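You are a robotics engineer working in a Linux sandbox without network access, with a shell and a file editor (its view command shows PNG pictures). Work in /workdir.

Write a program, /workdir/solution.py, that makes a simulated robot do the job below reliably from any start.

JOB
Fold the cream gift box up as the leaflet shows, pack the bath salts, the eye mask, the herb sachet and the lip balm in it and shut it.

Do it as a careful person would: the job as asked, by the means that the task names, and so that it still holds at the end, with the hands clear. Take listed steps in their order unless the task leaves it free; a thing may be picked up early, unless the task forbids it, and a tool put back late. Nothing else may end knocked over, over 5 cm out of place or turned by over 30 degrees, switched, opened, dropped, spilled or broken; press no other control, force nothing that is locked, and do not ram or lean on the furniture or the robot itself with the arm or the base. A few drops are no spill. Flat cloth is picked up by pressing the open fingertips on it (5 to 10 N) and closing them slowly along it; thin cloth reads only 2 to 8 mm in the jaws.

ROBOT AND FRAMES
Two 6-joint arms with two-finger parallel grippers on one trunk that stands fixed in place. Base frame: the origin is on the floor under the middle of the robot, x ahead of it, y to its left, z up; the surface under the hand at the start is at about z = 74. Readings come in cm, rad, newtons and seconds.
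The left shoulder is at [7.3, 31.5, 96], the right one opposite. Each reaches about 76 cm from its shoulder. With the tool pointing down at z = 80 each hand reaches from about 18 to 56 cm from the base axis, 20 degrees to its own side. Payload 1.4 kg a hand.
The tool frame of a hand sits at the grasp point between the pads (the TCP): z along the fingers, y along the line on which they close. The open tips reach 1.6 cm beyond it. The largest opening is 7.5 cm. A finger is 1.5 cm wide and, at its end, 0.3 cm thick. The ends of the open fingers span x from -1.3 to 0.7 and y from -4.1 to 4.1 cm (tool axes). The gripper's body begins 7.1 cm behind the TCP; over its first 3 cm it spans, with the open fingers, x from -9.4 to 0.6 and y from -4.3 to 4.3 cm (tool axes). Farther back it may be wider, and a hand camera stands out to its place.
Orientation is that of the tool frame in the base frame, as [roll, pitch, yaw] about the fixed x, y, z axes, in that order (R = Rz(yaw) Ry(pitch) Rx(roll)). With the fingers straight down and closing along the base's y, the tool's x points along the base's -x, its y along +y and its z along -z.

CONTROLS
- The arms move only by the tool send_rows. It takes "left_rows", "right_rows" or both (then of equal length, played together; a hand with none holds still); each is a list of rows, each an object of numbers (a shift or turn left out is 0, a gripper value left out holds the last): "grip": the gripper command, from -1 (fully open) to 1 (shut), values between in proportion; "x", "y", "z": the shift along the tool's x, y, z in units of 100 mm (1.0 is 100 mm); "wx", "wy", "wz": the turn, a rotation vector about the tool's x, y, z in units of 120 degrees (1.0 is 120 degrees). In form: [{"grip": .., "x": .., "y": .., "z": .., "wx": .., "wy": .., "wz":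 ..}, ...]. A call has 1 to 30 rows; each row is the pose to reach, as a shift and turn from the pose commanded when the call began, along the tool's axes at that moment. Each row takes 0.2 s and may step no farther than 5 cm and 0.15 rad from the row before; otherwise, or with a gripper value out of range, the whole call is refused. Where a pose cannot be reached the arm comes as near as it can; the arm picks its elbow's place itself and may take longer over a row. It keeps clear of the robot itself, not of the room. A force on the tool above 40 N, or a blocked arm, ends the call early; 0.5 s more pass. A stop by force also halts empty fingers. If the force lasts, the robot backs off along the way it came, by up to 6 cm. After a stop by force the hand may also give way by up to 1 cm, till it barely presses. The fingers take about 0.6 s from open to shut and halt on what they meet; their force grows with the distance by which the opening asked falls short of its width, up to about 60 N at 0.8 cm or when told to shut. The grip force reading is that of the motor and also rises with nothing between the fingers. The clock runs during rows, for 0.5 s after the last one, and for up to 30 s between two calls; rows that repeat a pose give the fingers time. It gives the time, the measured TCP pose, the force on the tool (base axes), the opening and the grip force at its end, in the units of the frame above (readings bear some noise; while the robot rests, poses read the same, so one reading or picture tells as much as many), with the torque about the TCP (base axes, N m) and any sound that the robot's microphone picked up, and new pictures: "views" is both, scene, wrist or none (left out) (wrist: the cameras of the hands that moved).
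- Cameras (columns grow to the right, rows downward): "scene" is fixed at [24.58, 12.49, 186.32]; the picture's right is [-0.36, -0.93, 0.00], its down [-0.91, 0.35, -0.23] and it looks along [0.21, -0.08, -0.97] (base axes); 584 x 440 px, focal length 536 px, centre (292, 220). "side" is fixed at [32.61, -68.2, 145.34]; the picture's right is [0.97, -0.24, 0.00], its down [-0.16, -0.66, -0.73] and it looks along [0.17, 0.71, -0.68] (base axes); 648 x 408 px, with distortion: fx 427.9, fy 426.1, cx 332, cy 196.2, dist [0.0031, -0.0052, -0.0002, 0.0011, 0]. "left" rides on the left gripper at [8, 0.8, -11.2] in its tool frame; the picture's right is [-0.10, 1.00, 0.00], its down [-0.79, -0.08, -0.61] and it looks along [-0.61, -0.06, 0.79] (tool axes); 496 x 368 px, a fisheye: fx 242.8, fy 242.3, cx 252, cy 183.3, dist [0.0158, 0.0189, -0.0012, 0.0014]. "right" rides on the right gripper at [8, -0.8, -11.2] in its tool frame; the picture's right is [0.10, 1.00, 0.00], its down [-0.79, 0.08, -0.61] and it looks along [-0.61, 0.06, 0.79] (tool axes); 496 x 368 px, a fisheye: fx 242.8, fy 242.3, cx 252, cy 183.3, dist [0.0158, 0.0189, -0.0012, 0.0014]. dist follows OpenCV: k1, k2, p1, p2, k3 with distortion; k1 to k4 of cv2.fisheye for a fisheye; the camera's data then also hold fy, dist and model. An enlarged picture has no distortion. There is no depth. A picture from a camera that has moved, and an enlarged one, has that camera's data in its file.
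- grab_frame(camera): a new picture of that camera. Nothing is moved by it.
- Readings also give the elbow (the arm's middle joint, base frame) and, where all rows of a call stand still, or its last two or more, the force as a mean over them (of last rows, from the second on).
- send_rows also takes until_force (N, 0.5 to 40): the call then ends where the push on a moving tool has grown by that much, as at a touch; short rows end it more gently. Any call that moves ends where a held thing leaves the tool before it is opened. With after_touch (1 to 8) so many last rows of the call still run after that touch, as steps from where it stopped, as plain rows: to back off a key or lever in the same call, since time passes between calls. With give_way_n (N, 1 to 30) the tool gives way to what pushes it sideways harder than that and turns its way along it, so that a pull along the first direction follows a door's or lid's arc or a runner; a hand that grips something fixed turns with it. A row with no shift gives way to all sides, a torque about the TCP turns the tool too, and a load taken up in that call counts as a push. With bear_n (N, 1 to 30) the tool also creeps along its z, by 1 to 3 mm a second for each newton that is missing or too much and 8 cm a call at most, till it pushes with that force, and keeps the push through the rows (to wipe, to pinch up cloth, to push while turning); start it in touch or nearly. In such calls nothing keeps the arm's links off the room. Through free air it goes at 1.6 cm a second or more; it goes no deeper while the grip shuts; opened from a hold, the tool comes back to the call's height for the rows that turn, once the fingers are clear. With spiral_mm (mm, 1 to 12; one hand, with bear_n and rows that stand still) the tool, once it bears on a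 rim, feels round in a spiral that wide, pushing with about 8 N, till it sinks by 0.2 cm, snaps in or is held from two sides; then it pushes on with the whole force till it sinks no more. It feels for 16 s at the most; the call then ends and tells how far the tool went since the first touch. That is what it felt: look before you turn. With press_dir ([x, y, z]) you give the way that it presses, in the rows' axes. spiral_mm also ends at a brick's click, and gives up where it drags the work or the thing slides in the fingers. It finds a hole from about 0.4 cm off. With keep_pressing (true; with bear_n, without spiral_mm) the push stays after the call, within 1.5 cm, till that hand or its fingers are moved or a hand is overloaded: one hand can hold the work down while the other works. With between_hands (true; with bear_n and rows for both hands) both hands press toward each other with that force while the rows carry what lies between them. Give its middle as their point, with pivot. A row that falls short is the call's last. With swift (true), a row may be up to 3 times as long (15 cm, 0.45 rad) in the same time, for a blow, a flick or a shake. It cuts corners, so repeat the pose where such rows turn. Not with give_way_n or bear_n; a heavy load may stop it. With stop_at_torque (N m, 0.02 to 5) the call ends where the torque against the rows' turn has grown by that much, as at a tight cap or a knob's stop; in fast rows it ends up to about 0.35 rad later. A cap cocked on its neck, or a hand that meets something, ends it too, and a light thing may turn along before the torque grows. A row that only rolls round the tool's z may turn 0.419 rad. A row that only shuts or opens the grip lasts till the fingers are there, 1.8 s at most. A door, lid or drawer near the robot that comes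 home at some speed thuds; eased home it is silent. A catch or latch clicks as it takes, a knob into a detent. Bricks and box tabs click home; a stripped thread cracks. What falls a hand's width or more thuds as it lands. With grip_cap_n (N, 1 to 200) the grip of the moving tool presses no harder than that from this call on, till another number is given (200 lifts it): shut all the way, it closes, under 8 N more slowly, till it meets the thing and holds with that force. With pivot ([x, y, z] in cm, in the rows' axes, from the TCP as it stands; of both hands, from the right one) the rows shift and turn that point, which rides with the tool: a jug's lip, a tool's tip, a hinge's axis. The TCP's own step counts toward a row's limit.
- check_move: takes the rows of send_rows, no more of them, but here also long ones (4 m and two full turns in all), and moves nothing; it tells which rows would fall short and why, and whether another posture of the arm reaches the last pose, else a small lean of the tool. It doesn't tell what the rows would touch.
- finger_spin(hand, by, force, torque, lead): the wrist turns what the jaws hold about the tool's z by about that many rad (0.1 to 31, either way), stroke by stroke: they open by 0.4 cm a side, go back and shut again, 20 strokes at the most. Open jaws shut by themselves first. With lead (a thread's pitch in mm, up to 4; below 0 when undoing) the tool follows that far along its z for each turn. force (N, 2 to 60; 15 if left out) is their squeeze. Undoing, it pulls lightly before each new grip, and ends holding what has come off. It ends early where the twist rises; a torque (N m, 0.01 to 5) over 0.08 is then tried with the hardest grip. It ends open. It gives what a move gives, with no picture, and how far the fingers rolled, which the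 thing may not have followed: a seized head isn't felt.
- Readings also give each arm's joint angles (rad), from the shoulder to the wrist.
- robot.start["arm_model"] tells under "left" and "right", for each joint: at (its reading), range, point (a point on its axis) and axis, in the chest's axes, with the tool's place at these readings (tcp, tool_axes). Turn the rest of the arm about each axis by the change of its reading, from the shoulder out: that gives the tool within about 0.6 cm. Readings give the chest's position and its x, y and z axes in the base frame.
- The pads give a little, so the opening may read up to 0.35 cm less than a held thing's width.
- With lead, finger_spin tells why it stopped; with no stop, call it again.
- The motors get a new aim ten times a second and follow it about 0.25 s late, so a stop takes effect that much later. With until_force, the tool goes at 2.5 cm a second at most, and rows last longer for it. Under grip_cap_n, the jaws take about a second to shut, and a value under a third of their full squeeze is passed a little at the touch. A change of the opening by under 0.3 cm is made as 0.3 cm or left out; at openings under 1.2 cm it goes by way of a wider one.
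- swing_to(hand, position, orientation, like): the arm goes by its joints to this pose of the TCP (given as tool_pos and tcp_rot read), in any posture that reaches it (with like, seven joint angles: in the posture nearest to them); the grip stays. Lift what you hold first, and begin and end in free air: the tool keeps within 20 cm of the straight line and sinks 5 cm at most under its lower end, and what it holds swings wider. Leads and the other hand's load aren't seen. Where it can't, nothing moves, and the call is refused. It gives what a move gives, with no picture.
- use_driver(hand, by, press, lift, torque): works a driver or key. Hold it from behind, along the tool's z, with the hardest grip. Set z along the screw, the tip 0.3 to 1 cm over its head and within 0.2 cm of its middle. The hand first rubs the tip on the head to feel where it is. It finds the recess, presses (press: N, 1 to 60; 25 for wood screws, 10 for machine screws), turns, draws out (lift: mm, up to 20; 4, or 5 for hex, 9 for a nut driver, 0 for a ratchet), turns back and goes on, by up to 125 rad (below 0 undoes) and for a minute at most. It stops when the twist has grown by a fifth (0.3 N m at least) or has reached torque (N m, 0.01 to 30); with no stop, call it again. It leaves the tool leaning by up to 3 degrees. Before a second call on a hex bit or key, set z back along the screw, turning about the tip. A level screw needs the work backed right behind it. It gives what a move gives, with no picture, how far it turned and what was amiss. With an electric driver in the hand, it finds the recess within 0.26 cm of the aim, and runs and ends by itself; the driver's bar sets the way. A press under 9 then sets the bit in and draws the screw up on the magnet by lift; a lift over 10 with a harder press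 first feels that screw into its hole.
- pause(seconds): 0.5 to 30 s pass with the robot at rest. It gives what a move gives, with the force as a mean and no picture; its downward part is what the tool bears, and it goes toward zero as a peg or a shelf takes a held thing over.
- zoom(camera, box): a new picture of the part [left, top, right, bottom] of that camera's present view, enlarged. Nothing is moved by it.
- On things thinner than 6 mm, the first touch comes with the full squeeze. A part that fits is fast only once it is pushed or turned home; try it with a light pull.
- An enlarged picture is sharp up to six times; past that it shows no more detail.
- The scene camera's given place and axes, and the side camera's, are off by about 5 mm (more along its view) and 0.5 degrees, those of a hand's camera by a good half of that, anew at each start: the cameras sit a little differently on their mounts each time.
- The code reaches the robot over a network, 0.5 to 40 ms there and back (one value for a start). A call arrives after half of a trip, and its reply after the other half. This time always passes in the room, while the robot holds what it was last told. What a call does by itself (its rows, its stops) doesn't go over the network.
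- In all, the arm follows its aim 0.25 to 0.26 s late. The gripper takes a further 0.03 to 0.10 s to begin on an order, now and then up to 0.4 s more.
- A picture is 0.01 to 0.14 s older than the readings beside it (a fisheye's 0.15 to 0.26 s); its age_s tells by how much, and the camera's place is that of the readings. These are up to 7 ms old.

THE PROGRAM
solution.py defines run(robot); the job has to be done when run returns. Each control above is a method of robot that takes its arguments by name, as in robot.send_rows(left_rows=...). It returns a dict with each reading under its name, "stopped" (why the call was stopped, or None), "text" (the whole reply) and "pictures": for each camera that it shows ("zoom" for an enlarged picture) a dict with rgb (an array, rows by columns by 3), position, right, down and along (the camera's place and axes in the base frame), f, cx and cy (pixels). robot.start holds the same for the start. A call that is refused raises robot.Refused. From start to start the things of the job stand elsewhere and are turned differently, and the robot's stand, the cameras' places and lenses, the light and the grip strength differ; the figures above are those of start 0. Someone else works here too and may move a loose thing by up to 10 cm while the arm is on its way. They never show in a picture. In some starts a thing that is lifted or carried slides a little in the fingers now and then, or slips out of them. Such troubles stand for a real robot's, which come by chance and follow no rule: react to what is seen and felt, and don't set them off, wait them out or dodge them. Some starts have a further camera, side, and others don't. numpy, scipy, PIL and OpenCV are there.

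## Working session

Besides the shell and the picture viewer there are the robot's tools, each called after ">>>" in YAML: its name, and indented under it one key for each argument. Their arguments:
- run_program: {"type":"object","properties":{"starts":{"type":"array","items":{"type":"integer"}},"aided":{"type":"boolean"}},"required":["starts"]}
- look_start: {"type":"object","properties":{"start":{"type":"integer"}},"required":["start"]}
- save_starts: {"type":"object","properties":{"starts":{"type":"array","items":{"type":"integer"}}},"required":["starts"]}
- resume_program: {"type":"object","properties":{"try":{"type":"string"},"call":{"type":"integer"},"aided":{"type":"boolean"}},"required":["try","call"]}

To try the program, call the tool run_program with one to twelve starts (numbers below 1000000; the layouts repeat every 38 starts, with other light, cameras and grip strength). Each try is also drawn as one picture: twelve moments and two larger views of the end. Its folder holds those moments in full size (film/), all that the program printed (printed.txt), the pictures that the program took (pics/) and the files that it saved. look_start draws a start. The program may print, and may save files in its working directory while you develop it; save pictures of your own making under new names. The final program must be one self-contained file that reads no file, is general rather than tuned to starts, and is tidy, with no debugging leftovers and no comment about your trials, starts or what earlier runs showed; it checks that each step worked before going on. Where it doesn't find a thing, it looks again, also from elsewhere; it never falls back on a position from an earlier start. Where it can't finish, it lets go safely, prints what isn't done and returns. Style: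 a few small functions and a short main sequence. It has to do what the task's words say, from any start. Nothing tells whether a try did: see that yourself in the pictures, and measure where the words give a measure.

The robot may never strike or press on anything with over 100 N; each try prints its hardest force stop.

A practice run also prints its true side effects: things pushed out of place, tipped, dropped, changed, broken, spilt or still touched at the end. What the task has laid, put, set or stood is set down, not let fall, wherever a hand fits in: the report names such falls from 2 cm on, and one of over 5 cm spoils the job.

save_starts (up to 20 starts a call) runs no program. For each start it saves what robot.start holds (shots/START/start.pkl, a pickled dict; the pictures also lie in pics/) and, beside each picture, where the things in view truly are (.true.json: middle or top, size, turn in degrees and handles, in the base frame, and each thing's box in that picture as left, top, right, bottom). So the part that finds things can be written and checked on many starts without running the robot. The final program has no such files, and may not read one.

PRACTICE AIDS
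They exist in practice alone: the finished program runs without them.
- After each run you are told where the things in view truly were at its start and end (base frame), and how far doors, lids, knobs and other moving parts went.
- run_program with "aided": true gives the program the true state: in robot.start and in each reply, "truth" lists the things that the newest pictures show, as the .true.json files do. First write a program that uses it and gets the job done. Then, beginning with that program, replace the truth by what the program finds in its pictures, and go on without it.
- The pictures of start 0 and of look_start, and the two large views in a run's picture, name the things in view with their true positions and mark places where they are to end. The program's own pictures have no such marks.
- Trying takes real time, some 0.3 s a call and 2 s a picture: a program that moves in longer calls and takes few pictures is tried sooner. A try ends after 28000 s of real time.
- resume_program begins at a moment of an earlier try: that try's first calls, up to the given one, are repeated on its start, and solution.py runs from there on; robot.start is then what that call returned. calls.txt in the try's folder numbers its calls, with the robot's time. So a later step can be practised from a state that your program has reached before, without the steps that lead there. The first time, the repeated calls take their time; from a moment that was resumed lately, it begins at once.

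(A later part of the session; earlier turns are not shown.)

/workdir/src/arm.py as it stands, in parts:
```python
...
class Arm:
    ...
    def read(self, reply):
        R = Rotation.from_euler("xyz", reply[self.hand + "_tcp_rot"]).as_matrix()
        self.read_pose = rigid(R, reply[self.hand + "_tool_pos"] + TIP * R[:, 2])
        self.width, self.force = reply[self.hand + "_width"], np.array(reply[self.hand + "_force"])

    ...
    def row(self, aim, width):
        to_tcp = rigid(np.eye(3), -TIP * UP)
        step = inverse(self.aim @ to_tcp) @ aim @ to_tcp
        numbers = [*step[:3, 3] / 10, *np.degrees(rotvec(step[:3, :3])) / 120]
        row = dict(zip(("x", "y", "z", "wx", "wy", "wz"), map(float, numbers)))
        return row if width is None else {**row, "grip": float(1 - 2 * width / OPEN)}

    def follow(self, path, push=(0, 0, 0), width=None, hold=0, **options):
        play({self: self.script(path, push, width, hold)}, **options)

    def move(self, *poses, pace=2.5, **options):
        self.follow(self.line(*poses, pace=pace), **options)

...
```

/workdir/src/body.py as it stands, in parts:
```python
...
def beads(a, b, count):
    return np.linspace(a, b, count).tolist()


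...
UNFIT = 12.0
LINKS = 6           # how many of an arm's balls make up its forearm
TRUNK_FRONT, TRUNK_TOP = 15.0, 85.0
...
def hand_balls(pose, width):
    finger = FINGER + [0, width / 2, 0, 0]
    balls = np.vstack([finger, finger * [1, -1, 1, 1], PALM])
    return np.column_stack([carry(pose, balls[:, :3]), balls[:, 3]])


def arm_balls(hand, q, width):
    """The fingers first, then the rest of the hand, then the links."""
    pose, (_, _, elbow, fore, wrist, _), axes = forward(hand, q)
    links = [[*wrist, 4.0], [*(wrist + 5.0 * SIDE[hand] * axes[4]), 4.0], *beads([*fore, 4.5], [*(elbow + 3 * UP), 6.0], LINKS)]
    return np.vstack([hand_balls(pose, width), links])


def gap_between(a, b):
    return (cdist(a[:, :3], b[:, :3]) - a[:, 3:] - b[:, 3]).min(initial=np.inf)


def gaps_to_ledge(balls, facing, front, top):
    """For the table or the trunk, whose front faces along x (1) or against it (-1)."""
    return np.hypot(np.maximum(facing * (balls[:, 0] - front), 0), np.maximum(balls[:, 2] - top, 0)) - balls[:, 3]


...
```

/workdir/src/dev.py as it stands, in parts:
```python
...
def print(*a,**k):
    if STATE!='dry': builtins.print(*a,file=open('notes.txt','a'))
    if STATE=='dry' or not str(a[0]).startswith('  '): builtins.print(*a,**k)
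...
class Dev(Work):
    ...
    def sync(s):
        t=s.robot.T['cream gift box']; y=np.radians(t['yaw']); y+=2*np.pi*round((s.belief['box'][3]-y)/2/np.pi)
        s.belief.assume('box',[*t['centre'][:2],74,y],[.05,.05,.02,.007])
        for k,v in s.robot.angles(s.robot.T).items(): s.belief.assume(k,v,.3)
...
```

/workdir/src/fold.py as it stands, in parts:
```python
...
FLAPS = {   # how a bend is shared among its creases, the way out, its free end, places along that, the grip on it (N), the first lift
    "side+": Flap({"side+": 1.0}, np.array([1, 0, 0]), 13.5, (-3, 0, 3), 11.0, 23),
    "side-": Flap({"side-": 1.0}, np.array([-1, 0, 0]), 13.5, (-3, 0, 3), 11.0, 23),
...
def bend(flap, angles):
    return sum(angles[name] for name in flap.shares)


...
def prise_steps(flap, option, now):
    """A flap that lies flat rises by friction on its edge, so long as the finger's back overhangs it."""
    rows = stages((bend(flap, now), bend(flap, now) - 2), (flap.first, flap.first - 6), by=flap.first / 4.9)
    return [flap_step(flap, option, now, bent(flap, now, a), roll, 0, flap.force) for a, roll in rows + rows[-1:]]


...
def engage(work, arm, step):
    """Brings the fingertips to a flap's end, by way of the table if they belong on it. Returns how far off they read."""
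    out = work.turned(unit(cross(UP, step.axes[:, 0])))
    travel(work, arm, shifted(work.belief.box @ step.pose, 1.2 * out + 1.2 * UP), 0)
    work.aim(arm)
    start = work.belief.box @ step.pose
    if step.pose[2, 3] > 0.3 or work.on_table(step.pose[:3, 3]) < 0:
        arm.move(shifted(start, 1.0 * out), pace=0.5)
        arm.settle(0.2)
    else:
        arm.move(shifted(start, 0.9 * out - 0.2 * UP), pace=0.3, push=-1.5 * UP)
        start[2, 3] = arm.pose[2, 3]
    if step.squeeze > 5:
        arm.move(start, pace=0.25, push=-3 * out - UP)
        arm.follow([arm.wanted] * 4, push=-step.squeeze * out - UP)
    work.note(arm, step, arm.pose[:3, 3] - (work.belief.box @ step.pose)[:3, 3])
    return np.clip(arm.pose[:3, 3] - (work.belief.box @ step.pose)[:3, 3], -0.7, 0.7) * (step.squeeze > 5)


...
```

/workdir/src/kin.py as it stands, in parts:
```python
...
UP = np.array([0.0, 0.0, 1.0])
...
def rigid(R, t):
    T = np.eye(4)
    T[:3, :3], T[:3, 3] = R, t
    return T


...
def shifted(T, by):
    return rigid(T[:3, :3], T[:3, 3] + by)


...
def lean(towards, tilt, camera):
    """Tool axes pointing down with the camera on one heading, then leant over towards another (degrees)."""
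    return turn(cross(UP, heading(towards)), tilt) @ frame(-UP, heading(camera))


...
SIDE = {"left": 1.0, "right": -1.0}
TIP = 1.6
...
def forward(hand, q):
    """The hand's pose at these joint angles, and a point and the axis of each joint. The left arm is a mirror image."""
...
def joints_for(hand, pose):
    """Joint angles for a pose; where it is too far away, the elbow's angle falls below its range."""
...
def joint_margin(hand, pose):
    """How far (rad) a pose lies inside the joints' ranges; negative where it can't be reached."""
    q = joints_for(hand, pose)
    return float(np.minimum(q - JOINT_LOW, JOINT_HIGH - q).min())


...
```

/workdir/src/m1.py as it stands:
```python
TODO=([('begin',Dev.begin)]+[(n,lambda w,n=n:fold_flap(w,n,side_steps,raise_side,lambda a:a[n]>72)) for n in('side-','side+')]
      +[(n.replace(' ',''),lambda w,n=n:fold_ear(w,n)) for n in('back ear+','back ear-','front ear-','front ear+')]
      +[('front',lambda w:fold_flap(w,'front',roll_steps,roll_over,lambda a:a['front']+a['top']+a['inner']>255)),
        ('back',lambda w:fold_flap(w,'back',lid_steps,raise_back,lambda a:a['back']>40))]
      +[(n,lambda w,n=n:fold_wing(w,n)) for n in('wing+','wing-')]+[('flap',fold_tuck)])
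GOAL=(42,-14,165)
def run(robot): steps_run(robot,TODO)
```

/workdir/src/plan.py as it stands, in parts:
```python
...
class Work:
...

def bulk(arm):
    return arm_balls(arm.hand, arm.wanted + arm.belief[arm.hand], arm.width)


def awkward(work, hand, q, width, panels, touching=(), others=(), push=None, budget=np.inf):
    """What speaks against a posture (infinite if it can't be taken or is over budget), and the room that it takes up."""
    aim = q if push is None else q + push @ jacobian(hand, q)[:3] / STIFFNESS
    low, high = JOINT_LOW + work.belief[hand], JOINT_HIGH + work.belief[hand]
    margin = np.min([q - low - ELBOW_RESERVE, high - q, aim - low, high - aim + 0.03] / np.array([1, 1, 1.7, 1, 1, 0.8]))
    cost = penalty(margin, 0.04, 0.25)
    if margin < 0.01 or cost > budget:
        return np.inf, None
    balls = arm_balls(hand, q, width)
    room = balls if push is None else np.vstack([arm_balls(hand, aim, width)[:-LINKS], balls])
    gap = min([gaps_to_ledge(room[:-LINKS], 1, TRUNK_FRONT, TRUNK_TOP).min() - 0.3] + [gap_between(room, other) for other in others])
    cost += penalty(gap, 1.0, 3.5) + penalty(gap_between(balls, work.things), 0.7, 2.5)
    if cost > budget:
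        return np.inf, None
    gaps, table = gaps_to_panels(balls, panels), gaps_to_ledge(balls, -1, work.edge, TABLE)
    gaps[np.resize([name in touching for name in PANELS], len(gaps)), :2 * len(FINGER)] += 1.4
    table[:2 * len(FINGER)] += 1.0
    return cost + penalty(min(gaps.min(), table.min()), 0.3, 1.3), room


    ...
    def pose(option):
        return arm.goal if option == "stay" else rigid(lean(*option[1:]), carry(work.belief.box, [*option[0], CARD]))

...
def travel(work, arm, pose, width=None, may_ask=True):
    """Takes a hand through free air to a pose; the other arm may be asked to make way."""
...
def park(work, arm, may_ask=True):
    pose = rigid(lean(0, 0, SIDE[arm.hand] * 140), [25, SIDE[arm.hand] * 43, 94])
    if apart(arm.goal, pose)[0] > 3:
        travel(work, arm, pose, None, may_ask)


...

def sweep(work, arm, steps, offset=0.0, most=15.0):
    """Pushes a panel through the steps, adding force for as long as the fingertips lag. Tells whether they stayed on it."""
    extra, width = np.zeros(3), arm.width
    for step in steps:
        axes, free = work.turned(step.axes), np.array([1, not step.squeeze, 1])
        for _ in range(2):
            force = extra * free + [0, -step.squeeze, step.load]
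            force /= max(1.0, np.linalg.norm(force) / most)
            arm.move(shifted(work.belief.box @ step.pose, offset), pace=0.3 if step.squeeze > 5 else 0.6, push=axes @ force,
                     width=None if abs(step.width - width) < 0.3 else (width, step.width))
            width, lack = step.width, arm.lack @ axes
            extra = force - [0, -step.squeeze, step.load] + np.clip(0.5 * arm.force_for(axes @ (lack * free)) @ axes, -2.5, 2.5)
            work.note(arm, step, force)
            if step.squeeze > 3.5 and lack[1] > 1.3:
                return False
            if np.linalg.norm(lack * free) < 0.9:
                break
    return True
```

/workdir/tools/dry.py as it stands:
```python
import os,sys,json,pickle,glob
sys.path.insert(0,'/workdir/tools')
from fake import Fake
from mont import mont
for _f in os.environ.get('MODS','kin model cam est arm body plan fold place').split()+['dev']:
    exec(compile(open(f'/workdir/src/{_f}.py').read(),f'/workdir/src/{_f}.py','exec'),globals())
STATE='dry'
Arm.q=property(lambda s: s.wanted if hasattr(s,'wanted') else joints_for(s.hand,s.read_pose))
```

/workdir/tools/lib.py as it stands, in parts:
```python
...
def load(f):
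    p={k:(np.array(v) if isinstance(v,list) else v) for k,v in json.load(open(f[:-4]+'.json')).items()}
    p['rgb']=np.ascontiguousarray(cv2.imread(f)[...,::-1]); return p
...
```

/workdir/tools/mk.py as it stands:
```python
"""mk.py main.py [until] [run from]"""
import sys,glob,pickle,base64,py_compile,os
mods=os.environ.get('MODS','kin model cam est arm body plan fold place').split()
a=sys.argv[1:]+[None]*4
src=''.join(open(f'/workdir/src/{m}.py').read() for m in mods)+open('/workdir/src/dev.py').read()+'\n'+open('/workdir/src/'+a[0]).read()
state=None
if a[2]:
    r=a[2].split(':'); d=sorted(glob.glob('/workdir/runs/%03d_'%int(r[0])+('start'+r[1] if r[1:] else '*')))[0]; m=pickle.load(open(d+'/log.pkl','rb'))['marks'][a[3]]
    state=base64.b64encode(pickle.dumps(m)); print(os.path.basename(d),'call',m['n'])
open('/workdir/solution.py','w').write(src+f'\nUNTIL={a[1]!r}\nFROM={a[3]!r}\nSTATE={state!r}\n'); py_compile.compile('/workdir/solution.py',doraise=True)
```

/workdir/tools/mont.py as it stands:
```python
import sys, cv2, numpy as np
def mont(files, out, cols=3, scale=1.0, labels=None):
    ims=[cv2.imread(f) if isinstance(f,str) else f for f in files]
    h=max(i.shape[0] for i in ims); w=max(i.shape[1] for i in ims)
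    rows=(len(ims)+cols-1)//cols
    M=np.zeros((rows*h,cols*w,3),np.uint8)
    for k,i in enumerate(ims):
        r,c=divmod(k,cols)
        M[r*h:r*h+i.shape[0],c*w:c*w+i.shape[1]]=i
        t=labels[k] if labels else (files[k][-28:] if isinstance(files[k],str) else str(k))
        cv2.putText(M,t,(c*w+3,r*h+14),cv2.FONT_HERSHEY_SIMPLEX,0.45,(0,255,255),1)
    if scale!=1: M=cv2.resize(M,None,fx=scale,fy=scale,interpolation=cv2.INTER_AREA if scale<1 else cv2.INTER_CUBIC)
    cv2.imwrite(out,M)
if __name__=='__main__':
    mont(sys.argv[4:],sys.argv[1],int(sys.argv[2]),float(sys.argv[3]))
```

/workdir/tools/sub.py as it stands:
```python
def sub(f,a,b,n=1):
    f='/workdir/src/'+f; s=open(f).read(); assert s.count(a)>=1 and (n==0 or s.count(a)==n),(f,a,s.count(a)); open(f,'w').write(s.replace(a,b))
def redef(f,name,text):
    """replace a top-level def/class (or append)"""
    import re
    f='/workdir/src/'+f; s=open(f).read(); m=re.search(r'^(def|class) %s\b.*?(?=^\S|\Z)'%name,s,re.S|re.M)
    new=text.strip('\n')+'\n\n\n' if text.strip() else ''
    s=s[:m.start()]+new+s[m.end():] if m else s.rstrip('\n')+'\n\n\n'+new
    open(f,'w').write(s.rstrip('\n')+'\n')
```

```bash
cd /workdir && cat tools/lib.py; cat > /tmp/a.py <<'E'
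exec(open('/workdir/tools/dry.py').read())
d=pickle.load(open('/workdir/runs/042_start37/log.pkl','rb'))
for n in (113,116,122):
    l=d['log'][n]; print([v for k,v in l.items() if 'reach' in k])
    B={}
    for h in SIDE:
        R=Rotation.from_euler('xyz',l[h+'_tcp_rot']).as_matrix(); T=rigid(R,l[h+'_tool_pos']+TIP*R[:,2]); q=joints_for(h,T); B[h]=arm_balls(h,q,0); print(h,q,forward(h,q)[1][2:5].ravel())
    G=cdist(B['left'][:,:3],B['right'][:,:3])-B['left'][:,3:]-B['right'][:,3]; k=np.unravel_index(G.argmin(),G.shape); print(G.min(),k,len(G),B['left'][k[0]],B['right'][k[1]])
E
python3 /tmp/a.py
```

```text
import sys,json,glob,pickle,os
sys.path.insert(0,'/workdir/tools')
from mont import mont
for _f in os.environ.get('MODS','kin model cam est arm').split():
    exec(open(f'/workdir/src/{_f}.py').read())
np.set_printoptions(precision=2,suppress=True,linewidth=170)
def load(f):
    p={k:(np.array(v) if isinstance(v,list) else v) for k,v in json.load(open(f[:-4]+'.json')).items()}
    p['rgb']=np.ascontiguousarray(cv2.imread(f)[...,::-1]); return p
def truthT(T):
    if isinstance(T,list): T={t['name']:t for t in T}
    t=T['cream gift box']; return rigid(turn(UP,t['yaw']),[*t['centre'][:2],74.0])

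class FakeRobot:
    def __init__(s,start): s.start=startTraceback (most recent call last):
  File "/tmp/a.py", line 4, in <module>
    l=d['log'][n]; print([v for k,v in l.items() if 'reach' in k])
      ~~~~~~~~^^^
IndexError: list index out of range
```

```bash
cd /workdir && sed -i "s/l=d\['log'\]\[n\]/l=next(x for x in d['log'] if x['n']==n)/" /tmp/a.py && python3 /tmp/a.py
```

```text
[]
left [ 1.1   0.78  1.55  0.75  1.26 -0.52] [ 15.38  11.74 114.81  25.41  -7.78 102.38  25.62  -8.2   95.  ]
right [ 0.35  0.86  1.56  0.84  1.06 -1.1 ] [ 26.64 -22.36 113.23  46.01 -15.19  98.76  45.2  -15.49  91.41]
6.373546267301544 (np.int64(47), np.int64(50)) 53 [ 25.41  -7.78 102.38   4.5 ] [ 34.39 -19.5  109.24   5.4 ]
['row 4 (row 4: the arm would meet the other arm; short by 0.6 cm and 0.0 rad)']
left [ 1.09  0.68  1.47  0.94  1.26 -0.52] [ 14.56  13.42 116.48  25.47  -7.7  108.04  25.64  -8.02 100.65]
right [ 0.35  0.86  1.56  0.84  1.06 -1.1 ] [ 26.63 -22.36 113.23  46.   -15.18  98.76  45.19 -15.48  91.41]
3.2851227713330076 (np.int64(46), np.int64(50)) 53 [ 27.93 -12.45 100.89   4.  ] [ 34.38 -19.49 109.24   5.4 ]
['row 1 (row 1: the arm would meet the other arm; short by 2.2 cm and 0.017 rad)']
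left [ 1.09  0.68  1.47  0.94  1.26 -0.52] [ 14.56  13.42 116.48  25.47  -7.7  108.04  25.64  -8.02 100.65]
right [ 0.35  0.86  1.56  0.84  1.06 -1.1 ] [ 26.63 -22.36 113.23  46.   -15.19  98.76  45.19 -15.49  91.41]
3.2899296823866475 (np.int64(46), np.int64(50)) 53 [ 27.93 -12.45 100.89   4.  ] [ 34.38 -19.5  109.24   5.4 ]
```

```bash
cd /workdir && cat src/e40.py; grep -l "would meet" runs/*/printed.txt | head; grep -h "would meet" runs/*/printed.txt | head -3 | cut -c1-400
```

```text
def run(robot):
    w=Dev(robot); w.sync(); a=w.arms[0]; rng=np.random.default_rng(1); out=[]
    park(w,w.arms[1]); 
    for k,T0 in enumerate((rigid(lean(150,15,80),[38,0,84]),rigid(lean(150,15,190),[38,0,84]))):
        travel(w,a,T0,0); n=0
        while n<130:
            T=rigid(lean(rng.uniform(60,260),rng.uniform(0,50),(80,190)[k]+rng.uniform(-70,70)),[rng.uniform(18,38),rng.uniform(-18,20),rng.uniform(70,90)])
            if joint_margin('left',T)<.1: continue
            q=joints_for('left',T); g=gap_between(arm_balls('left',q,0),TRUNK)
            if not -2<g<4.5: continue
            r=w.robot.check_move(left_rows=[a.row(T,None)]); n+=1
            out.append((q,r['text']))
    pickle.dump(out,open('trunk.pkl','wb')); print(out[0][1][:400]); print(out[1][1][:400])
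runs/036_start2/printed.txt
left hand would fall short: row 1 (row 1: the arm would meet the robot's body; short by 1.8 cm and 0.07 rad; no clear posture reaches the last pose from here; it does with the tool turned by [0.0, 0.209, -0.14] rad about the base axes)
```

```bash
cd /workdir && cat > src/e43.py <<'E'
def run(robot):
    w=Dev(robot); w.sync(); a,b=w.arms; rng=np.random.default_rng(1); out=[]
    for arm in w.arms: park(w,arm)
    travel(w,a,rigid(lean(120,15,110),[34,22,86]),0)
    for T0 in (rigid(lean(300,30,260),[40,-12,80]),rigid(lean(0,0,180),[36,-6,80]),rigid(lean(230,35,230),[42,-5,80]),rigid(lean(180,25,300),[46,-12,80]),
               rigid(lean(0,0,270),[26,-8,80]),rigid(lean(90,20,200),[38,-14,82]),rigid(lean(200,55,180),[48,-8,82])):
        try: travel(w,b,T0,0,False)
        except Trouble as e: print(e); continue
        n=0; qb=joints_for('right',b.read_pose); B=arm_balls('right',qb,0)
        while n<70:
            T=rigid(lean(rng.uniform(0,360),rng.uniform(0,45),rng.uniform(20,260)),[rng.uniform(22,52),rng.uniform(-22,15),rng.uniform(76,92)])
            if joint_margin('left',T)<.1: continue
            q=joints_for('left',T); A=arm_balls('left',q,0); g=gap_between(A,B)
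            if not -1<g<6.5 or gaps_to_ledge(A[:-LINKS],1,TRUNK_FRONT,TRUNK_TOP).min()<2: continue
            r=w.robot.check_move(left_rows=[a.row(T,None)]); n+=1
            out.append((q,qb,r['text']))
    pickle.dump(out,open('arms.pkl','wb')); print(out[0][2][:400]); print(out[1][2][:400])
E
python3 tools/mk.py e43.py
```

```text
(no output)
```

>>> run_program:
  starts: [37]
  aided: true

```text
start 37: the program ran to its end; ended at 45 s after 500 calls; force stops 0; side effects: none; picture: runs/043_start37/film.png
truly, at the start (base frame, cm): cream gift box middle [34.3, -6.1, 74.1], turned 176.0 degrees; bath salts middle [38.8, 39.3, 76.2], turned -179.0 degrees; cream gift box inside top [34.3, -6.3, 74.3], turned 176.0 degrees; eye mask middle [38.2, 31.7, 76.1], turned 176.0 degrees; herb sachet middle [37.7, 16.5, 76.1], turned 175.0 degrees; lip balm middle [38.3, 24.1, 76.2], turned -178.0 degrees; gift board middle [38.4, 27.9, 74.6], turned 178.0 degrees; cream gift box right side middle [23.3, -5.3, 74.1], turned to 0.0 degrees (shut 90.0, open 0.0); cream gift box right front ear middle [24.0, 5.1, 74.1], turned to -0.0 degrees (shut 90.0, open 0.0); cream gift box front wall middle [35.1, 4.2, 74.1], turned to -0.0 degrees (shut 90.0, open 0.0); cream gift box right back ear middle [22.5, -15.6, 74.1], turned to 0.0 degrees (shut 90.0, open 0.0); cream gift box wall top middle [35.3, 7.0, 74.1], turned to -0.0 degrees (shut 90.0, open 0.0); cream gift box back wall middle [33.6, -16.5, 74.1], turned to -0.0 degrees (shut 90.0, open 0.0); cream gift box inner wall middle [35.5, 9.7, 74.1], turned to 0.0 degrees (shut 90.0, open 0.0); cream gift box left side middle [45.4, -6.9, 74.1], turned to 0.0 degrees (shut 90.0, open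 0.0); cream gift box left front ear middle [46.2, 3.6, 74.1], turned to -0.0 degrees (shut 90.0, open 0.0)
truly, at the end (base frame, cm): cream gift box middle [34.3, -6.1, 74.1], turned 176.0 degrees; bath salts middle [38.8, 39.3, 76.2], turned -179.0 degrees; cream gift box inside top [34.3, -6.3, 74.3], turned 176.0 degrees; eye mask middle [38.2, 31.7, 76.1], turned 176.0 degrees; herb sachet middle [37.7, 16.5, 76.1], turned 175.0 degrees; lip balm middle [38.3, 24.1, 76.2], turned -178.0 degrees; cream gift box left side middle [45.4, -6.9, 74.1], turned to 0.0 degrees (shut 90.0, open 0.0); cream gift box left back ear middle [44.7, -17.2, 74.1], turned to 0.0 degrees (shut 90.0, open 0.0); gift board middle [38.4, 27.9, 74.6], turned 178.0 degrees; cream gift box left front ear middle [46.2, 3.6, 74.1], turned to -0.0 degrees (shut 90.0, open 0.0); cream gift box back wall middle [33.6, -16.5, 74.1], turned to -0.0 degrees (shut 90.0, open 0.0); cream gift box inner wall middle [35.5, 9.7, 74.1], turned to 0.0 degrees (shut 90.0, open 0.0); gift box leaflet middle [65.8, -8.9, 87.3], turned -103.0 degrees; cream gift box front wall middle [35.1, 4.2, 74.1], turned to -0.0 degrees (shut 90.0, open 0.0); cream gift box wall top middle [35.3, 7.0, 74.1], turned to -0.0 degrees (shut 90.0, open 0.0); cream gift box left lid wing middle [42.9, -27.3, 74.1], turned to 0.0 degrees (shut 90.0, open 0.0)
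truly, parts that move: cream gift box right side turns from 90 (shut) to 0 (open) degrees: 0 at the start, 0 to 0 on the way, 0 at the end; cream gift box right front ear turns from 90 (shut) to 0 (open) degrees: -0 at the start, -0 to -0 on the way, -0 at the end; cream gift box front wall turns from 90 (shut) to 0 (open) degrees: -0 at the start, -0 to -0 on the way, -0 at the end; cream gift box right back ear turns from 90 (shut) to 0 (open) degrees: 0 at the start, 0 to 0 on the way, 0 at the end; cream gift box wall top turns from 90 (shut) to 0 (open) degrees: -0 at the start, -0 to -0 on the way, -0 at the end; cream gift box back wall turns from 90 (shut) to 0 (open) degrees: -0 at the start, -0 to -0 on the way, -0 at the end; cream gift box inner wall turns from 90 (shut) to 0 (open) degrees: 0 at the start, 0 to 0 on the way, 0 at the end; cream gift box left side turns from 90 (shut) to 0 (open) degrees: 0 at the start, 0 to 0 on the way, 0 at the end
every row is in reach
every row is in reach
```

```bash
cd /workdir && cat > /tmp/a.py <<'E'
exec(open('/workdir/tools/dry.py').read())
import collections,re
D=pickle.load(open('/workdir/runs/043_start37/arms.pkl','rb'))
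print(collections.Counter(re.sub(r'[-0-9.]+','#',t)[:170] for _,_,t in D).most_common(8))
parts={'finger':range(0,30),'palm':range(30,39),'motor':range(39,41),'cam':range(41,45),'wrist':range(45,46),'wr2':range(46,47),'fore':range(47,50),'elbow':range(50,53)}
rows=[]
for q,qb,t in D:
    if 'every row' in t: y=0
    elif 'other arm' in t and 'no clear posture' in t: y=1
    else: continue
    A,B=arm_balls('left',q,0),arm_balls('right',qb,0); G=cdist(A[:,:3],B[:,:3])-A[:,3:]-B[:,3]
    rows.append((y,np.array([[G[np.ix_(a,b)].min() for b in parts.values()] for a in parts.values()])))
y=np.array([r[0] for r in rows]); G=np.array([r[1] for r in rows]); g=G.min((1,2))
for lo in np.arange(-1,6.5,.75): m=(g>=lo)&(g<lo+.75); print(lo,m.sum(),y[m].sum())
from scipy.optimize import minimize
def loss(r,sh=.4):
    g=(G-r[:,None]-r[None]).min((1,2)); return np.logaddexp(0,np.where(y,g,-g)/sh).sum()+.05*(r@r)
r=minimize(loss,np.ones(8),method='Powell').x; print(dict(zip(parts,r.round(1))),loss(r))
g=(G-r[:,None]-r[None]).min((1,2))
for lo in np.arange(-3,4,.5): m=(g>=lo)&(g<lo+.5); print(lo,m.sum(),y[m].sum())
E
python3 /tmp/a.py
```

```text
[('every row is in reach', 377), ('left hand would fall short: row # (row #: the arm would meet the other arm; short by # cm and # rad; no clear posture reaches the last pose from here; it does with the to', 86), ('left hand would fall short: row # (row #: the arm would meet the other arm; short by # cm and # rad; another posture of the arm reaches the last pose)', 27)]
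-1.0 57 41
-0.25 42 25
0.5 55 14
1.25 36 3
2.0 47 1
2.75 42 1
3.5 44 0
4.25 49 1
5.0 42 0
5.75 49 0
{'finger': np.float64(-0.1), 'palm': np.float64(-0.7), 'motor': np.float64(-1.0), 'cam': np.float64(-0.6), 'wrist': np.float64(0.1), 'wr2': np.float64(0.4), 'fore': np.float64(0.4), 'elbow': np.float64(0.6)} 101.80151004362199
-3.0 0 0
-2.5 0 0
-2.0 15 12
-1.5 21 18
-1.0 23 21
-0.5 26 16
0.0 27 10
0.5 27 4
1.0 33 3
1.5 34 0
2.0 28 1
2.5 22 0
3.0 30 1
3.5 38 0
```

```bash
cd /workdir && cat > /tmp/b.py <<'E'
exec(open('/tmp/a.py').read().split("from scipy.optimize")[0].replace('print(','(lambda *a:0)('))
d=pickle.load(open('/workdir/runs/042_start37/log.pkl','rb'))
J={h:[j for j in d['joints'] if j[1]==h][-1] for h in SIDE}; l=d['log'][-1]; R=Rotation.from_euler('xyz',l['left_tcp_rot']).as_matrix(); ql=joints_for('left',rigid(R,l['left_tool_pos']+TIP*R[:,2]))
print(J['right'][3],J['right'][4],gap_between(arm_balls('left',ql,0),arm_balls('right',J['right'][4],0)))
names=list(parts)
for (yy,GG) in rows:
    if yy and GG.min()>1.0: k=np.unravel_index(GG.argmin(),GG.shape); print(round(GG.min(),1),names[k[0]],names[k[1]])
for q,qb,t in D:
    A,B=arm_balls('left',q,0),arm_balls('right',qb,0)
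    if 'no clear' in t and gap_between(A,B)>1.9: print(q,qb,t[60:120]); print(forward('left',q)[1][2:5].ravel(),forward('left',q)[0][:3,3]); print(forward('right',qb)[1][2:5].ravel())
E
python3 /tmp/b.py
```

```text
[ 0.36  0.86  1.56  0.84  1.07 -1.1 ] [ 0.36  0.99  1.64  0.84  1.16 -1.11] 1.013691281614209
4.5 wr2 elbow
1.2 wr2 palm
1.2 finger wr2
1.8 wr2 fore
1.7 wr2 wrist
1.2 wr2 fore
3.3 fore elbow
1.4 finger wr2
1.2 fore elbow
2.1 fore elbow
1.0 fore elbow
1.2 wr2 elbow
[ 1.36  0.57  1.51  0.51  1.68 -1.31] [ 0.34  0.75  1.49  1.01  1.06 -1.08]  the other arm; short by 0.8 cm and 0.035 rad; no clear post
[  9.38  14.22 118.3   14.48  -9.61 111.78  15.3  -13.43 105.5 ] [ 23.08 -20.34  89.9 ]
[ 24.81 -23.25 115.33  46.37 -15.52 104.76  45.61 -15.79  97.4 ]
[ 1.4   0.96  1.07  0.77  2.07 -0.49] [ 0.63  0.53  1.99  0.26  1.82 -1.51]  the other arm; short by 22.3 cm and 0.419 rad; no clear pos
[ 10.11   6.76 111.17  14.39 -17.48 105.64  14.82 -19.91  98.66] [ 25.5  -19.39  83.26]
[ 18.41 -20.98 118.78  33.94  -9.69 102.41  36.05  -8.16  95.49]
[ 1.36  0.77  1.28  0.65  1.97 -0.93] [0.58 0.8  1.37 1.17 1.86 0.25]  the other arm; short by 10.4 cm and 0.279 rad; no clear pos
[ 10.32  10.09 114.96  15.51 -13.84 108.88  16.18 -16.9  102.18] [ 27.14 -18.78  87.08]
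[ 23.49 -18.57 114.44  43.27  -5.64 105.62  42.07  -6.43  98.36]
```

```bash
cd /workdir && python3 - <<'E'
import sys; sys.path.insert(0,'tools')
from sub import *
redef('body.py','arm_balls','''
def arm_balls(hand, q, width):
    """The fingers first, then the rest of the hand, then the links."""
    pose, (_, shoulder, elbow, fore, wrist, _), axes = forward(hand, q)
    links = [[*wrist, 4.0], [*(wrist + 5.0 * SIDE[hand] * axes[4]), 4.6], *beads([*fore, 4.8], [*(elbow + 3 * UP), 6.4], 6),
             *beads([*elbow, 5.0], [*shoulder, 5.0], 5)[1:-1]]
    return np.vstack([hand_balls(pose, width), links])
''')
sub('body.py','LINKS = 6           # how many of an arm\'s balls make up its forearm','LINKS = 9           # how many of an arm\'s balls lie between its wrist and shoulder')
redef('plan.py','bulk','''
def bulk(arm):
    """The room that an arm takes up; the robot also keeps the other one clear of where it is aimed."""
    return np.vstack([arm_balls(arm.hand, q + arm.belief[arm.hand], arm.width) for q in (arm.wanted, joints_for(arm.hand, arm.aim))])
''')
sub('plan.py',"np.vstack([arm_balls(hand, aim, width)[:-LINKS], balls])","np.vstack([arm_balls(hand, aim, width), balls])")
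sub('plan.py',"gap = min([gaps_to_ledge(room[:-LINKS], 1, TRUNK_FRONT, TRUNK_TOP).min() - 0.3] + [gap_between(room, other) for other in others])",
"gap = min([gaps_to_ledge(room, 1, TRUNK_FRONT, TRUNK_TOP).min() - 0.3] + [gap_between(room, other) for other in others])")
E
cat > /tmp/b.py <<'E'
exec(open('/workdir/tools/dry.py').read())
D=pickle.load(open('/workdir/runs/043_start37/arms.pkl','rb'))
R=[(0 if 'every row' in t else 1,gap_between(arm_balls('left',q,0),arm_balls('right',qb,0))) for q,qb,t in D if 'every row' in t or 'no clear' in t]
y,g=np.array(R).T
for lo in np.arange(-2,5,.5): m=(g>=lo)&(g<lo+.5); print(lo,m.sum(),y[m].sum(),end=' | ')
print(); print(np.percentile([gaps_to_ledge(arm_balls('left',q,0)[-LINKS:],1,TRUNK_FRONT,TRUNK_TOP).min() for q,_,_ in D],[0,5,50]))
E
python3 /tmp/b.py
```

```text
-2.0 17 14.0 | -1.5 27 24.0 | -1.0 26 16.0 | -0.5 37 13.0 | 0.0 24 4.0 | 0.5 28 5.0 | 1.0 33 0.0 | 1.5 29 0.0 | 2.0 28 0.0 | 2.5 25 0.0 | 3.0 35 0.0 | 3.5 25 0.0 | 4.0 33 0.0 | 4.5 31 0.0 | 
[ 7.38  9.31 11.39]
```

```bash
cd /workdir && python3 - <<'E'
import sys; sys.path.insert(0,'tools')
from sub import *
sub('fold.py','''        arm.move(start, pace=0.25, push=-3 * out - UP)
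        arm.follow([arm.wanted] * 4, push=-step.squeeze * out - UP)''','''        arm.move(start, pace=0.25, push=-5 * out + down)
        arm.follow([arm.wanted] * 4, push=-step.squeeze * out + down)''')
sub('fold.py','''    start = work.belief.box @ step.pose
    if step.pose[2, 3] > 0.3''','''    start, down = work.belief.box @ step.pose, np.zeros(3)
    if step.pose[2, 3] > 0.3''')
sub('fold.py','''        arm.move(shifted(start, 0.9 * out - 0.2 * UP), pace=0.3, push=-1.5 * UP)
''','''        down = -4 * UP
        arm.move(shifted(start, 0.9 * out - 0.2 * UP), pace=0.3, push=down / 2)
''')
sub('fold.py','11.0, 23)','9.0, 22)',2)
sub('fold.py','(bend(flap, now), bend(flap, now) - 2), (flap.first, flap.first - 6)','(bend(flap, now), bend(flap, now)), (flap.first, flap.first - 5)')
E
python3 tools/mk.py m1.py backear+ 39:37 side-
```

```text
039_start37 call 67
```

>>> resume_program:
  try: "039_start37"
  call: 67
  aided: true

```text
start 37: the program ran to its end; ended at 245 s after 90 calls; force stops 0; side effects: gift box is still touched; picture: runs/044_start37/film.png
truly, at the start (base frame, cm): cream gift box middle [34.3, -6.1, 74.1], turned 176.0 degrees; bath salts middle [38.8, 39.3, 76.2], turned -179.0 degrees; cream gift box inside top [34.3, -6.3, 74.3], turned 176.0 degrees; eye mask middle [38.2, 31.7, 76.1], turned 176.0 degrees; herb sachet middle [37.7, 16.5, 76.1], turned 175.0 degrees; lip balm middle [38.3, 24.1, 76.2], turned -178.0 degrees; gift board middle [38.4, 27.9, 74.6], turned 178.0 degrees; cream gift box right side middle [23.3, -5.3, 74.1], turned to 0.0 degrees (shut 90.0, open 0.0); cream gift box right front ear middle [24.0, 5.1, 74.1], turned to -0.0 degrees (shut 90.0, open 0.0); cream gift box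 front wall middle [35.1, 4.2, 74.1], turned to -0.0 degrees (shut 90.0, open 0.0); cream gift box right back ear middle [22.5, -15.6, 74.1], turned to 0.0 degrees (shut 90.0, open 0.0); cream gift box wall top middle [35.3, 7.0, 74.1], turned to -0.0 degrees (shut 90.0, open 0.0); cream gift box back wall middle [33.6, -16.5, 74.1], turned to -0.0 degrees (shut 90.0, open 0.0); cream gift box inner wall middle [35.5, 9.7, 74.1], turned to 0.0 degrees (shut 90.0, open 0.0); cream gift box left side middle [45.4, -6.9, 74.1], turned to 0.0 degrees (shut 90.0, open 0.0); cream gift box left front ear middle [46.2, 3.6, 74.1], turned to -0.0 degrees (shut 90.0, open 0.0)
truly, at the end (base frame, cm): cream gift box middle [37.0, -11.9, 74.1], turned 159.0 degrees; bath salts middle [38.8, 39.3, 76.2], turned -179.0 degrees; cream gift box inside top [37.0, -12.0, 74.3], turned 159.0 degrees; eye mask middle [38.2, 31.7, 76.1], turned 176.0 degrees; herb sachet middle [37.7, 16.5, 76.1], turned 175.0 degrees; lip balm middle [38.3, 24.1, 76.2], turned -178.0 degrees; cream gift box left side middle [45.5, -15.2, 76.6], turned to 79.1 degrees (shut 90.0, open 0.0); cream gift box right side middle [26.7, -7.8, 74.2], turned to 0.0 degrees (shut 90.0, open 0.0); cream gift box right front ear middle [30.5, 1.9, 74.2], turned to 0.0 degrees (shut 90.0, open 0.0); cream gift box back wall middle [33.3, -21.5, 74.1], turned to 0.0 degrees (shut 90.0, open 0.0); cream gift box left back ear middle [41.8, -24.8, 76.5], turned to -1.1 degrees (shut 90.0, open 0.0); cream gift box front wall middle [40.8, -2.2, 74.2], turned to 0.0 degrees (shut 90.0, open 0.0); cream gift box left front ear middle [49.4, -5.4, 76.5], turned to -1.1 degrees (shut 90.0, open 0.0); cream gift box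 wall top middle [41.8, 0.4, 74.2], turned to -0.0 degrees (shut 90.0, open 0.0); cream gift box right back ear middle [23.0, -17.5, 74.2], turned to 0.2 degrees (shut 90.0, open 0.0); cream gift box inner wall middle [42.8, 3.0, 74.2], turned to -0.0 degrees (shut 90.0, open 0.0)
truly, parts that move: cream gift box right side turns from 90 (shut) to 0 (open) degrees: 0 at the start, 0 to 12.5 on the way, 0 at the end; cream gift box right front ear turns from 90 (shut) to 0 (open) degrees: -0 at the start, -0 to -0 on the way, 0 at the end; cream gift box front wall turns from 90 (shut) to 0 (open) degrees: -0 at the start, -0 to -0 on the way, 0 at the end; cream gift box right back ear turns from 90 (shut) to 0 (open) degrees: 0 at the start, 0 to 0.3 on the way, 0.2 at the end; cream gift box wall top turns from 90 (shut) to 0 (open) degrees: -0 at the start, -0 to -0 on the way, -0 at the end; cream gift box back wall turns from 90 (shut) to 0 (open) degrees: -0 at the start, -0 to -0 on the way, 0 at the end; cream gift box inner wall turns from 90 (shut) to 0 (open) degrees: 0 at the start, 0 to 0 on the way, -0 at the end; cream gift box left side turns from 90 (shut) to 0 (open) degrees: 0 at the start, 0 to 84.9 on the way, 79.1 at the end
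TROUBLE the side+ doesn't stay up
== trouble call 157 t=245 real 166 box [37.0, -11.9, 74.1] 159.0 0 s-=79 fE-=-1 bE-=-1
```

```bash
cd /workdir && cut -c1-130 runs/044_start37/notes.txt
```

```text
  plan 3.1 at [ 37.   -12.   175.01] left (3, 1, 12) pin [0.  2.5] [0.14 0.63 0.77] [ 1.  -0.2 -0. ] 10.8s
  plan 2.1 at [ 37.   -12.   160.01] left (3, 1, 24) pin [-3.  0.] [-0.23  0.46  0.86] [ 0.4  0.9 -0.4] 8.4s
  aim 0.77 [-0.1   0.14  0.16]
  slid True [ 37.   -12.    74.   160.01] [ 37.   -12.    74.   160.01]
  plan 2.1 at [ 37.   -12.   160.01] left (3, 1, 24) pin [-3.  0.] [-0.23  0.46  0.86] [ 0.4  0.9 -0.4] 8.5s
  aim 0.92 [-0.29  0.06  0.07]
   92 0>-0 [13.65 -3.76  0.18] lack [0.05 0.76 0.07] F [0.3 0.7 0.2]
   93 4>8 [13.6  -3.85  0.74] lack [ 0.04  0.09 -0.17] F [ 0.  -9.   0.6]
   94 9>10 [13.55 -3.87  1.  ] lack [ 0.06  0.11 -0.04] F [-0.3 -9.   0.5]
   95 13>12 [13.54 -3.88  1.14] lack [0.01 0.12 0.19] F [-0.5 -9.   0.6]
   96 18>0 [ 8.31 -3.8   2.6 ] lack [ 5.15  0.04 -0.89] F [-0.5 -9.   1.2]
  aim 1.00 [ 0.04 -0.08 -0.04]
   104 0>-0 [13.63 -3.81  0.17] lack [0.07 0.81 0.05] F [0.3 0.7 0.2]
   105 4>6 [13.61 -3.85  0.7 ] lack [ 0.01  0.07 -0.15] F [ 0.  -9.   0.6]
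   106 9>10 [13.56 -3.89  0.99] lack [ 0.02  0.12 -0.06] F [-0.3 -9.   0.7]
   107 13>12 [13.52 -3.9   1.14] lack [-0.    0.12  0.17] F [-0.5 -9.   0.7]
   108 18>0 [ 8.13 -3.79  2.77] lack [ 5.3   0.01 -1.08] F [-0.5 -9.   1.2]
  aim 1.00 [-0.07  0.03  0.02]
   116 0>-0 [13.55 -3.68  0.16] lack [0.15 0.68 0.06] F [0.4 0.6 0.2]
   117 4>6 [13.54 -3.75  0.65] lack [ 0.01  0.07 -0.11] F [ 0.  -9.   0.6]
   118 9>11 [13.48 -3.77  1.03] lack [ 0.04  0.09 -0.11] F [-0.2 -9.   0.8]
   119 13>12 [13.44 -3.82  1.14] lack [0.02 0.14 0.17] F [-0.4 -9.   0.7]
   120 18>0 [ 8.01 -3.65  2.73] lack [ 5.35 -0.03 -1.05] F [-0.5 -9.   1.2]
  aim 1.00 [ 0.02  0.04 -0.  ]
   128 0>-0 [13.58 -3.79  0.16] lack [0.12 0.79 0.05] F [0.4 0.7 0.2]
   129 4>6 [13.59 -3.87  0.65] lack [-0.01  0.08 -0.11] F [ 0.  -9.   0.6]
   130 9>10 [13.51 -3.89  1.  ] lack [ 0.03  0.1  -0.08] F [-0.2 -9.   0.8]
   131 13>12 [13.48 -3.87  1.19] lack [-0.01  0.08  0.11] F [-0.4 -9.   0.8]
   132 18>0 [ 8.07 -3.81  2.64] lack [ 5.31  0.02 -0.96] F [-0.4 -9.   1.2]
  aim 1.00 [ 0.03  0.01 -0.01]
   140 0>-0 [13.62 -3.8   0.17] lack [0.08 0.8  0.05] F [0.4 0.7 0.2]
   141 4>7 [13.6  -3.88  0.73] lack [ 0.02  0.1  -0.18] F [ 0.  -9.   0.6]
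   142 9>10 [13.54 -3.89  0.96] lack [ 0.04  0.11 -0.02] F [-0.3 -9.   0.5]
   143 13>12 [13.52 -3.93  1.14] lack [0.   0.15 0.18] F [-0.5 -9.   0.7]
   144 18>0 [ 8.23 -3.8   2.82] lack [ 5.2   0.02 -1.13] F [-0.5 -9.   1.2]
  aim 1.00 [0.01 0.   0.01]
   152 0>0 [13.62 -3.66  0.11] lack [0.08 0.66 0.12] F [0.3 0.6 0.1]
   153 4>7 [13.63 -3.72  0.71] lack [-0.01  0.05 -0.22] F [ 0.  -9.   0.6]
   154 9>10 [13.59 -3.76  0.93] lack [ 0.    0.1  -0.06] F [-0.3 -9.   0.5]
   155 13>12 [13.54 -3.78  1.06] lack [-0.01  0.11  0.19] F [-0.5 -9.   0.5]
   156 18>0 [ 8.12 -3.92  2.61] lack [ 5.32  0.25 -0.98] F [-0.5 -9.   1.1]
TROUBLE the side+ doesn't stay up
== trouble call 157 t=245 real 166 box [37.0, -11.9, 74.1] 159.0 0 s-=79 fE-=-1 bE-=-1
```

```bash
cd /workdir
python3 - <<'E'
import sys; sys.path.insert(0,'tools')
from sub import *
sub('fold.py','9.0, 22)','14.0, 22)',2)
sub('fold.py','by=flap.first / 4.9','by=flap.first / 6.9')
sub('plan.py','most=15.0','most=18.0')
sub('plan.py','pace=0.3 if step.squeeze > 5 else 0.6, push=axes @ force,','push=axes @ force, pace=np.interp(step.squeeze, (3, 6, 12), (0.6, 0.3, 0.12)),')
sub('fold.py','for a, roll in rows + rows[-1:]]','for a, roll in rows]')
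E
python3 tools/mk.py m1.py backear+ 39:37 side-
```

```text
039_start37 call 67
```

>>> resume_program:
  try: "039_start37"
  call: 67
  aided: true

```text
start 37: the program ran to its end; ended at 292 s after 105 calls; force stops 0; side effects: gift box is still touched; picture: runs/045_start37/film.png
truly, at the start (base frame, cm): cream gift box middle [34.3, -6.1, 74.1], turned 176.0 degrees; bath salts middle [38.8, 39.3, 76.2], turned -179.0 degrees; cream gift box inside top [34.3, -6.3, 74.3], turned 176.0 degrees; eye mask middle [38.2, 31.7, 76.1], turned 176.0 degrees; herb sachet middle [37.7, 16.5, 76.1], turned 175.0 degrees; lip balm middle [38.3, 24.1, 76.2], turned -178.0 degrees; gift board middle [38.4, 27.9, 74.6], turned 178.0 degrees; cream gift box right side middle [23.3, -5.3, 74.1], turned to 0.0 degrees (shut 90.0, open 0.0); cream gift box right front ear middle [24.0, 5.1, 74.1], turned to -0.0 degrees (shut 90.0, open 0.0); cream gift box front wall middle [35.1, 4.2, 74.1], turned to -0.0 degrees (shut 90.0, open 0.0); cream gift box right back ear middle [22.5, -15.6, 74.1], turned to 0.0 degrees (shut 90.0, open 0.0); cream gift box wall top middle [35.3, 7.0, 74.1], turned to -0.0 degrees (shut 90.0, open 0.0); cream gift box back wall middle [33.6, -16.5, 74.1], turned to -0.0 degrees (shut 90.0, open 0.0); cream gift box inner wall middle [35.5, 9.7, 74.1], turned to 0.0 degrees (shut 90.0, open 0.0); cream gift box left side middle [45.4, -6.9, 74.1], turned to 0.0 degrees (shut 90.0, open 0.0); cream gift box left front ear middle [46.2, 3.6, 74.1], turned to -0.0 degrees (shut 90.0, open 0.0)
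truly, at the end (base frame, cm): cream gift box middle [38.1, -11.3, 74.1], turned 153.0 degrees; bath salts middle [38.8, 39.3, 76.2], turned -179.0 degrees; cream gift box inside top [38.1, -11.4, 74.3], turned 153.0 degrees; eye mask middle [38.2, 31.7, 76.1], turned 176.0 degrees; herb sachet middle [37.7, 16.5, 76.1], turned 175.0 degrees; lip balm middle [38.3, 24.1, 76.2], turned -178.0 degrees; cream gift box left side middle [46.2, -15.5, 76.6], turned to 79.0 degrees (shut 90.0, open 0.0); cream gift box right side middle [28.3, -6.1, 74.3], turned to 3.9 degrees (shut 90.0, open 0.0); cream gift box right front ear middle [33.1, 3.2, 74.3], turned to 0.0 degrees (shut 90.0, open 0.0); cream gift box back wall middle [33.4, -20.5, 74.1], turned to 0.0 degrees (shut 90.0, open 0.0); cream gift box left back ear middle [41.5, -24.7, 76.5], turned to -1.1 degrees (shut 90.0, open 0.0); cream gift box front wall middle [42.9, -2.1, 74.2], turned to 0.1 degrees (shut 90.0, open 0.0); cream gift box left front ear middle [51.1, -6.2, 76.5], turned to -1.1 degrees (shut 90.0, open 0.0); cream gift box wall top middle [44.2, 0.4, 74.2], turned to -0.0 degrees (shut 90.0, open 0.0); cream gift box right back ear middle [23.5, -15.3, 74.3], turned to 0.2 degrees (shut 90.0, open 0.0); cream gift box inner wall middle [45.5, 2.8, 74.2], turned to -0.0 degrees (shut 90.0, open 0.0)
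truly, parts that move: cream gift box right side turns from 90 (shut) to 0 (open) degrees: 0 at the start, 0 to 15.8 on the way, 3.9 at the end; cream gift box right front ear turns from 90 (shut) to 0 (open) degrees: -0 at the start, -0 to -0 on the way, 0 at the end; cream gift box front wall turns from 90 (shut) to 0 (open) degrees: -0 at the start, -0 to 0.1 on the way, 0.1 at the end; cream gift box right back ear turns from 90 (shut) to 0 (open) degrees: 0 at the start, 0 to 0.2 on the way, 0.2 at the end; cream gift box wall top turns from 90 (shut) to 0 (open) degrees: -0 at the start, -0 to -0 on the way, -0 at the end; cream gift box back wall turns from 90 (shut) to 0 (open) degrees: -0 at the start, -0 to 0.2 on the way, 0 at the end; cream gift box inner wall turns from 90 (shut) to 0 (open) degrees: 0 at the start, 0 to 0 on the way, -0 at the end; cream gift box left side turns from 90 (shut) to 0 (open) degrees: 0 at the start, 0 to 85.3 on the way, 79 at the end
TROUBLE the side+ doesn't stay up
== trouble call 172 t=292 real 228 box [38.1, -11.3, 74.1] 153.0 0 s+=4 s-=79 fE-=-1 bE-=-1
```

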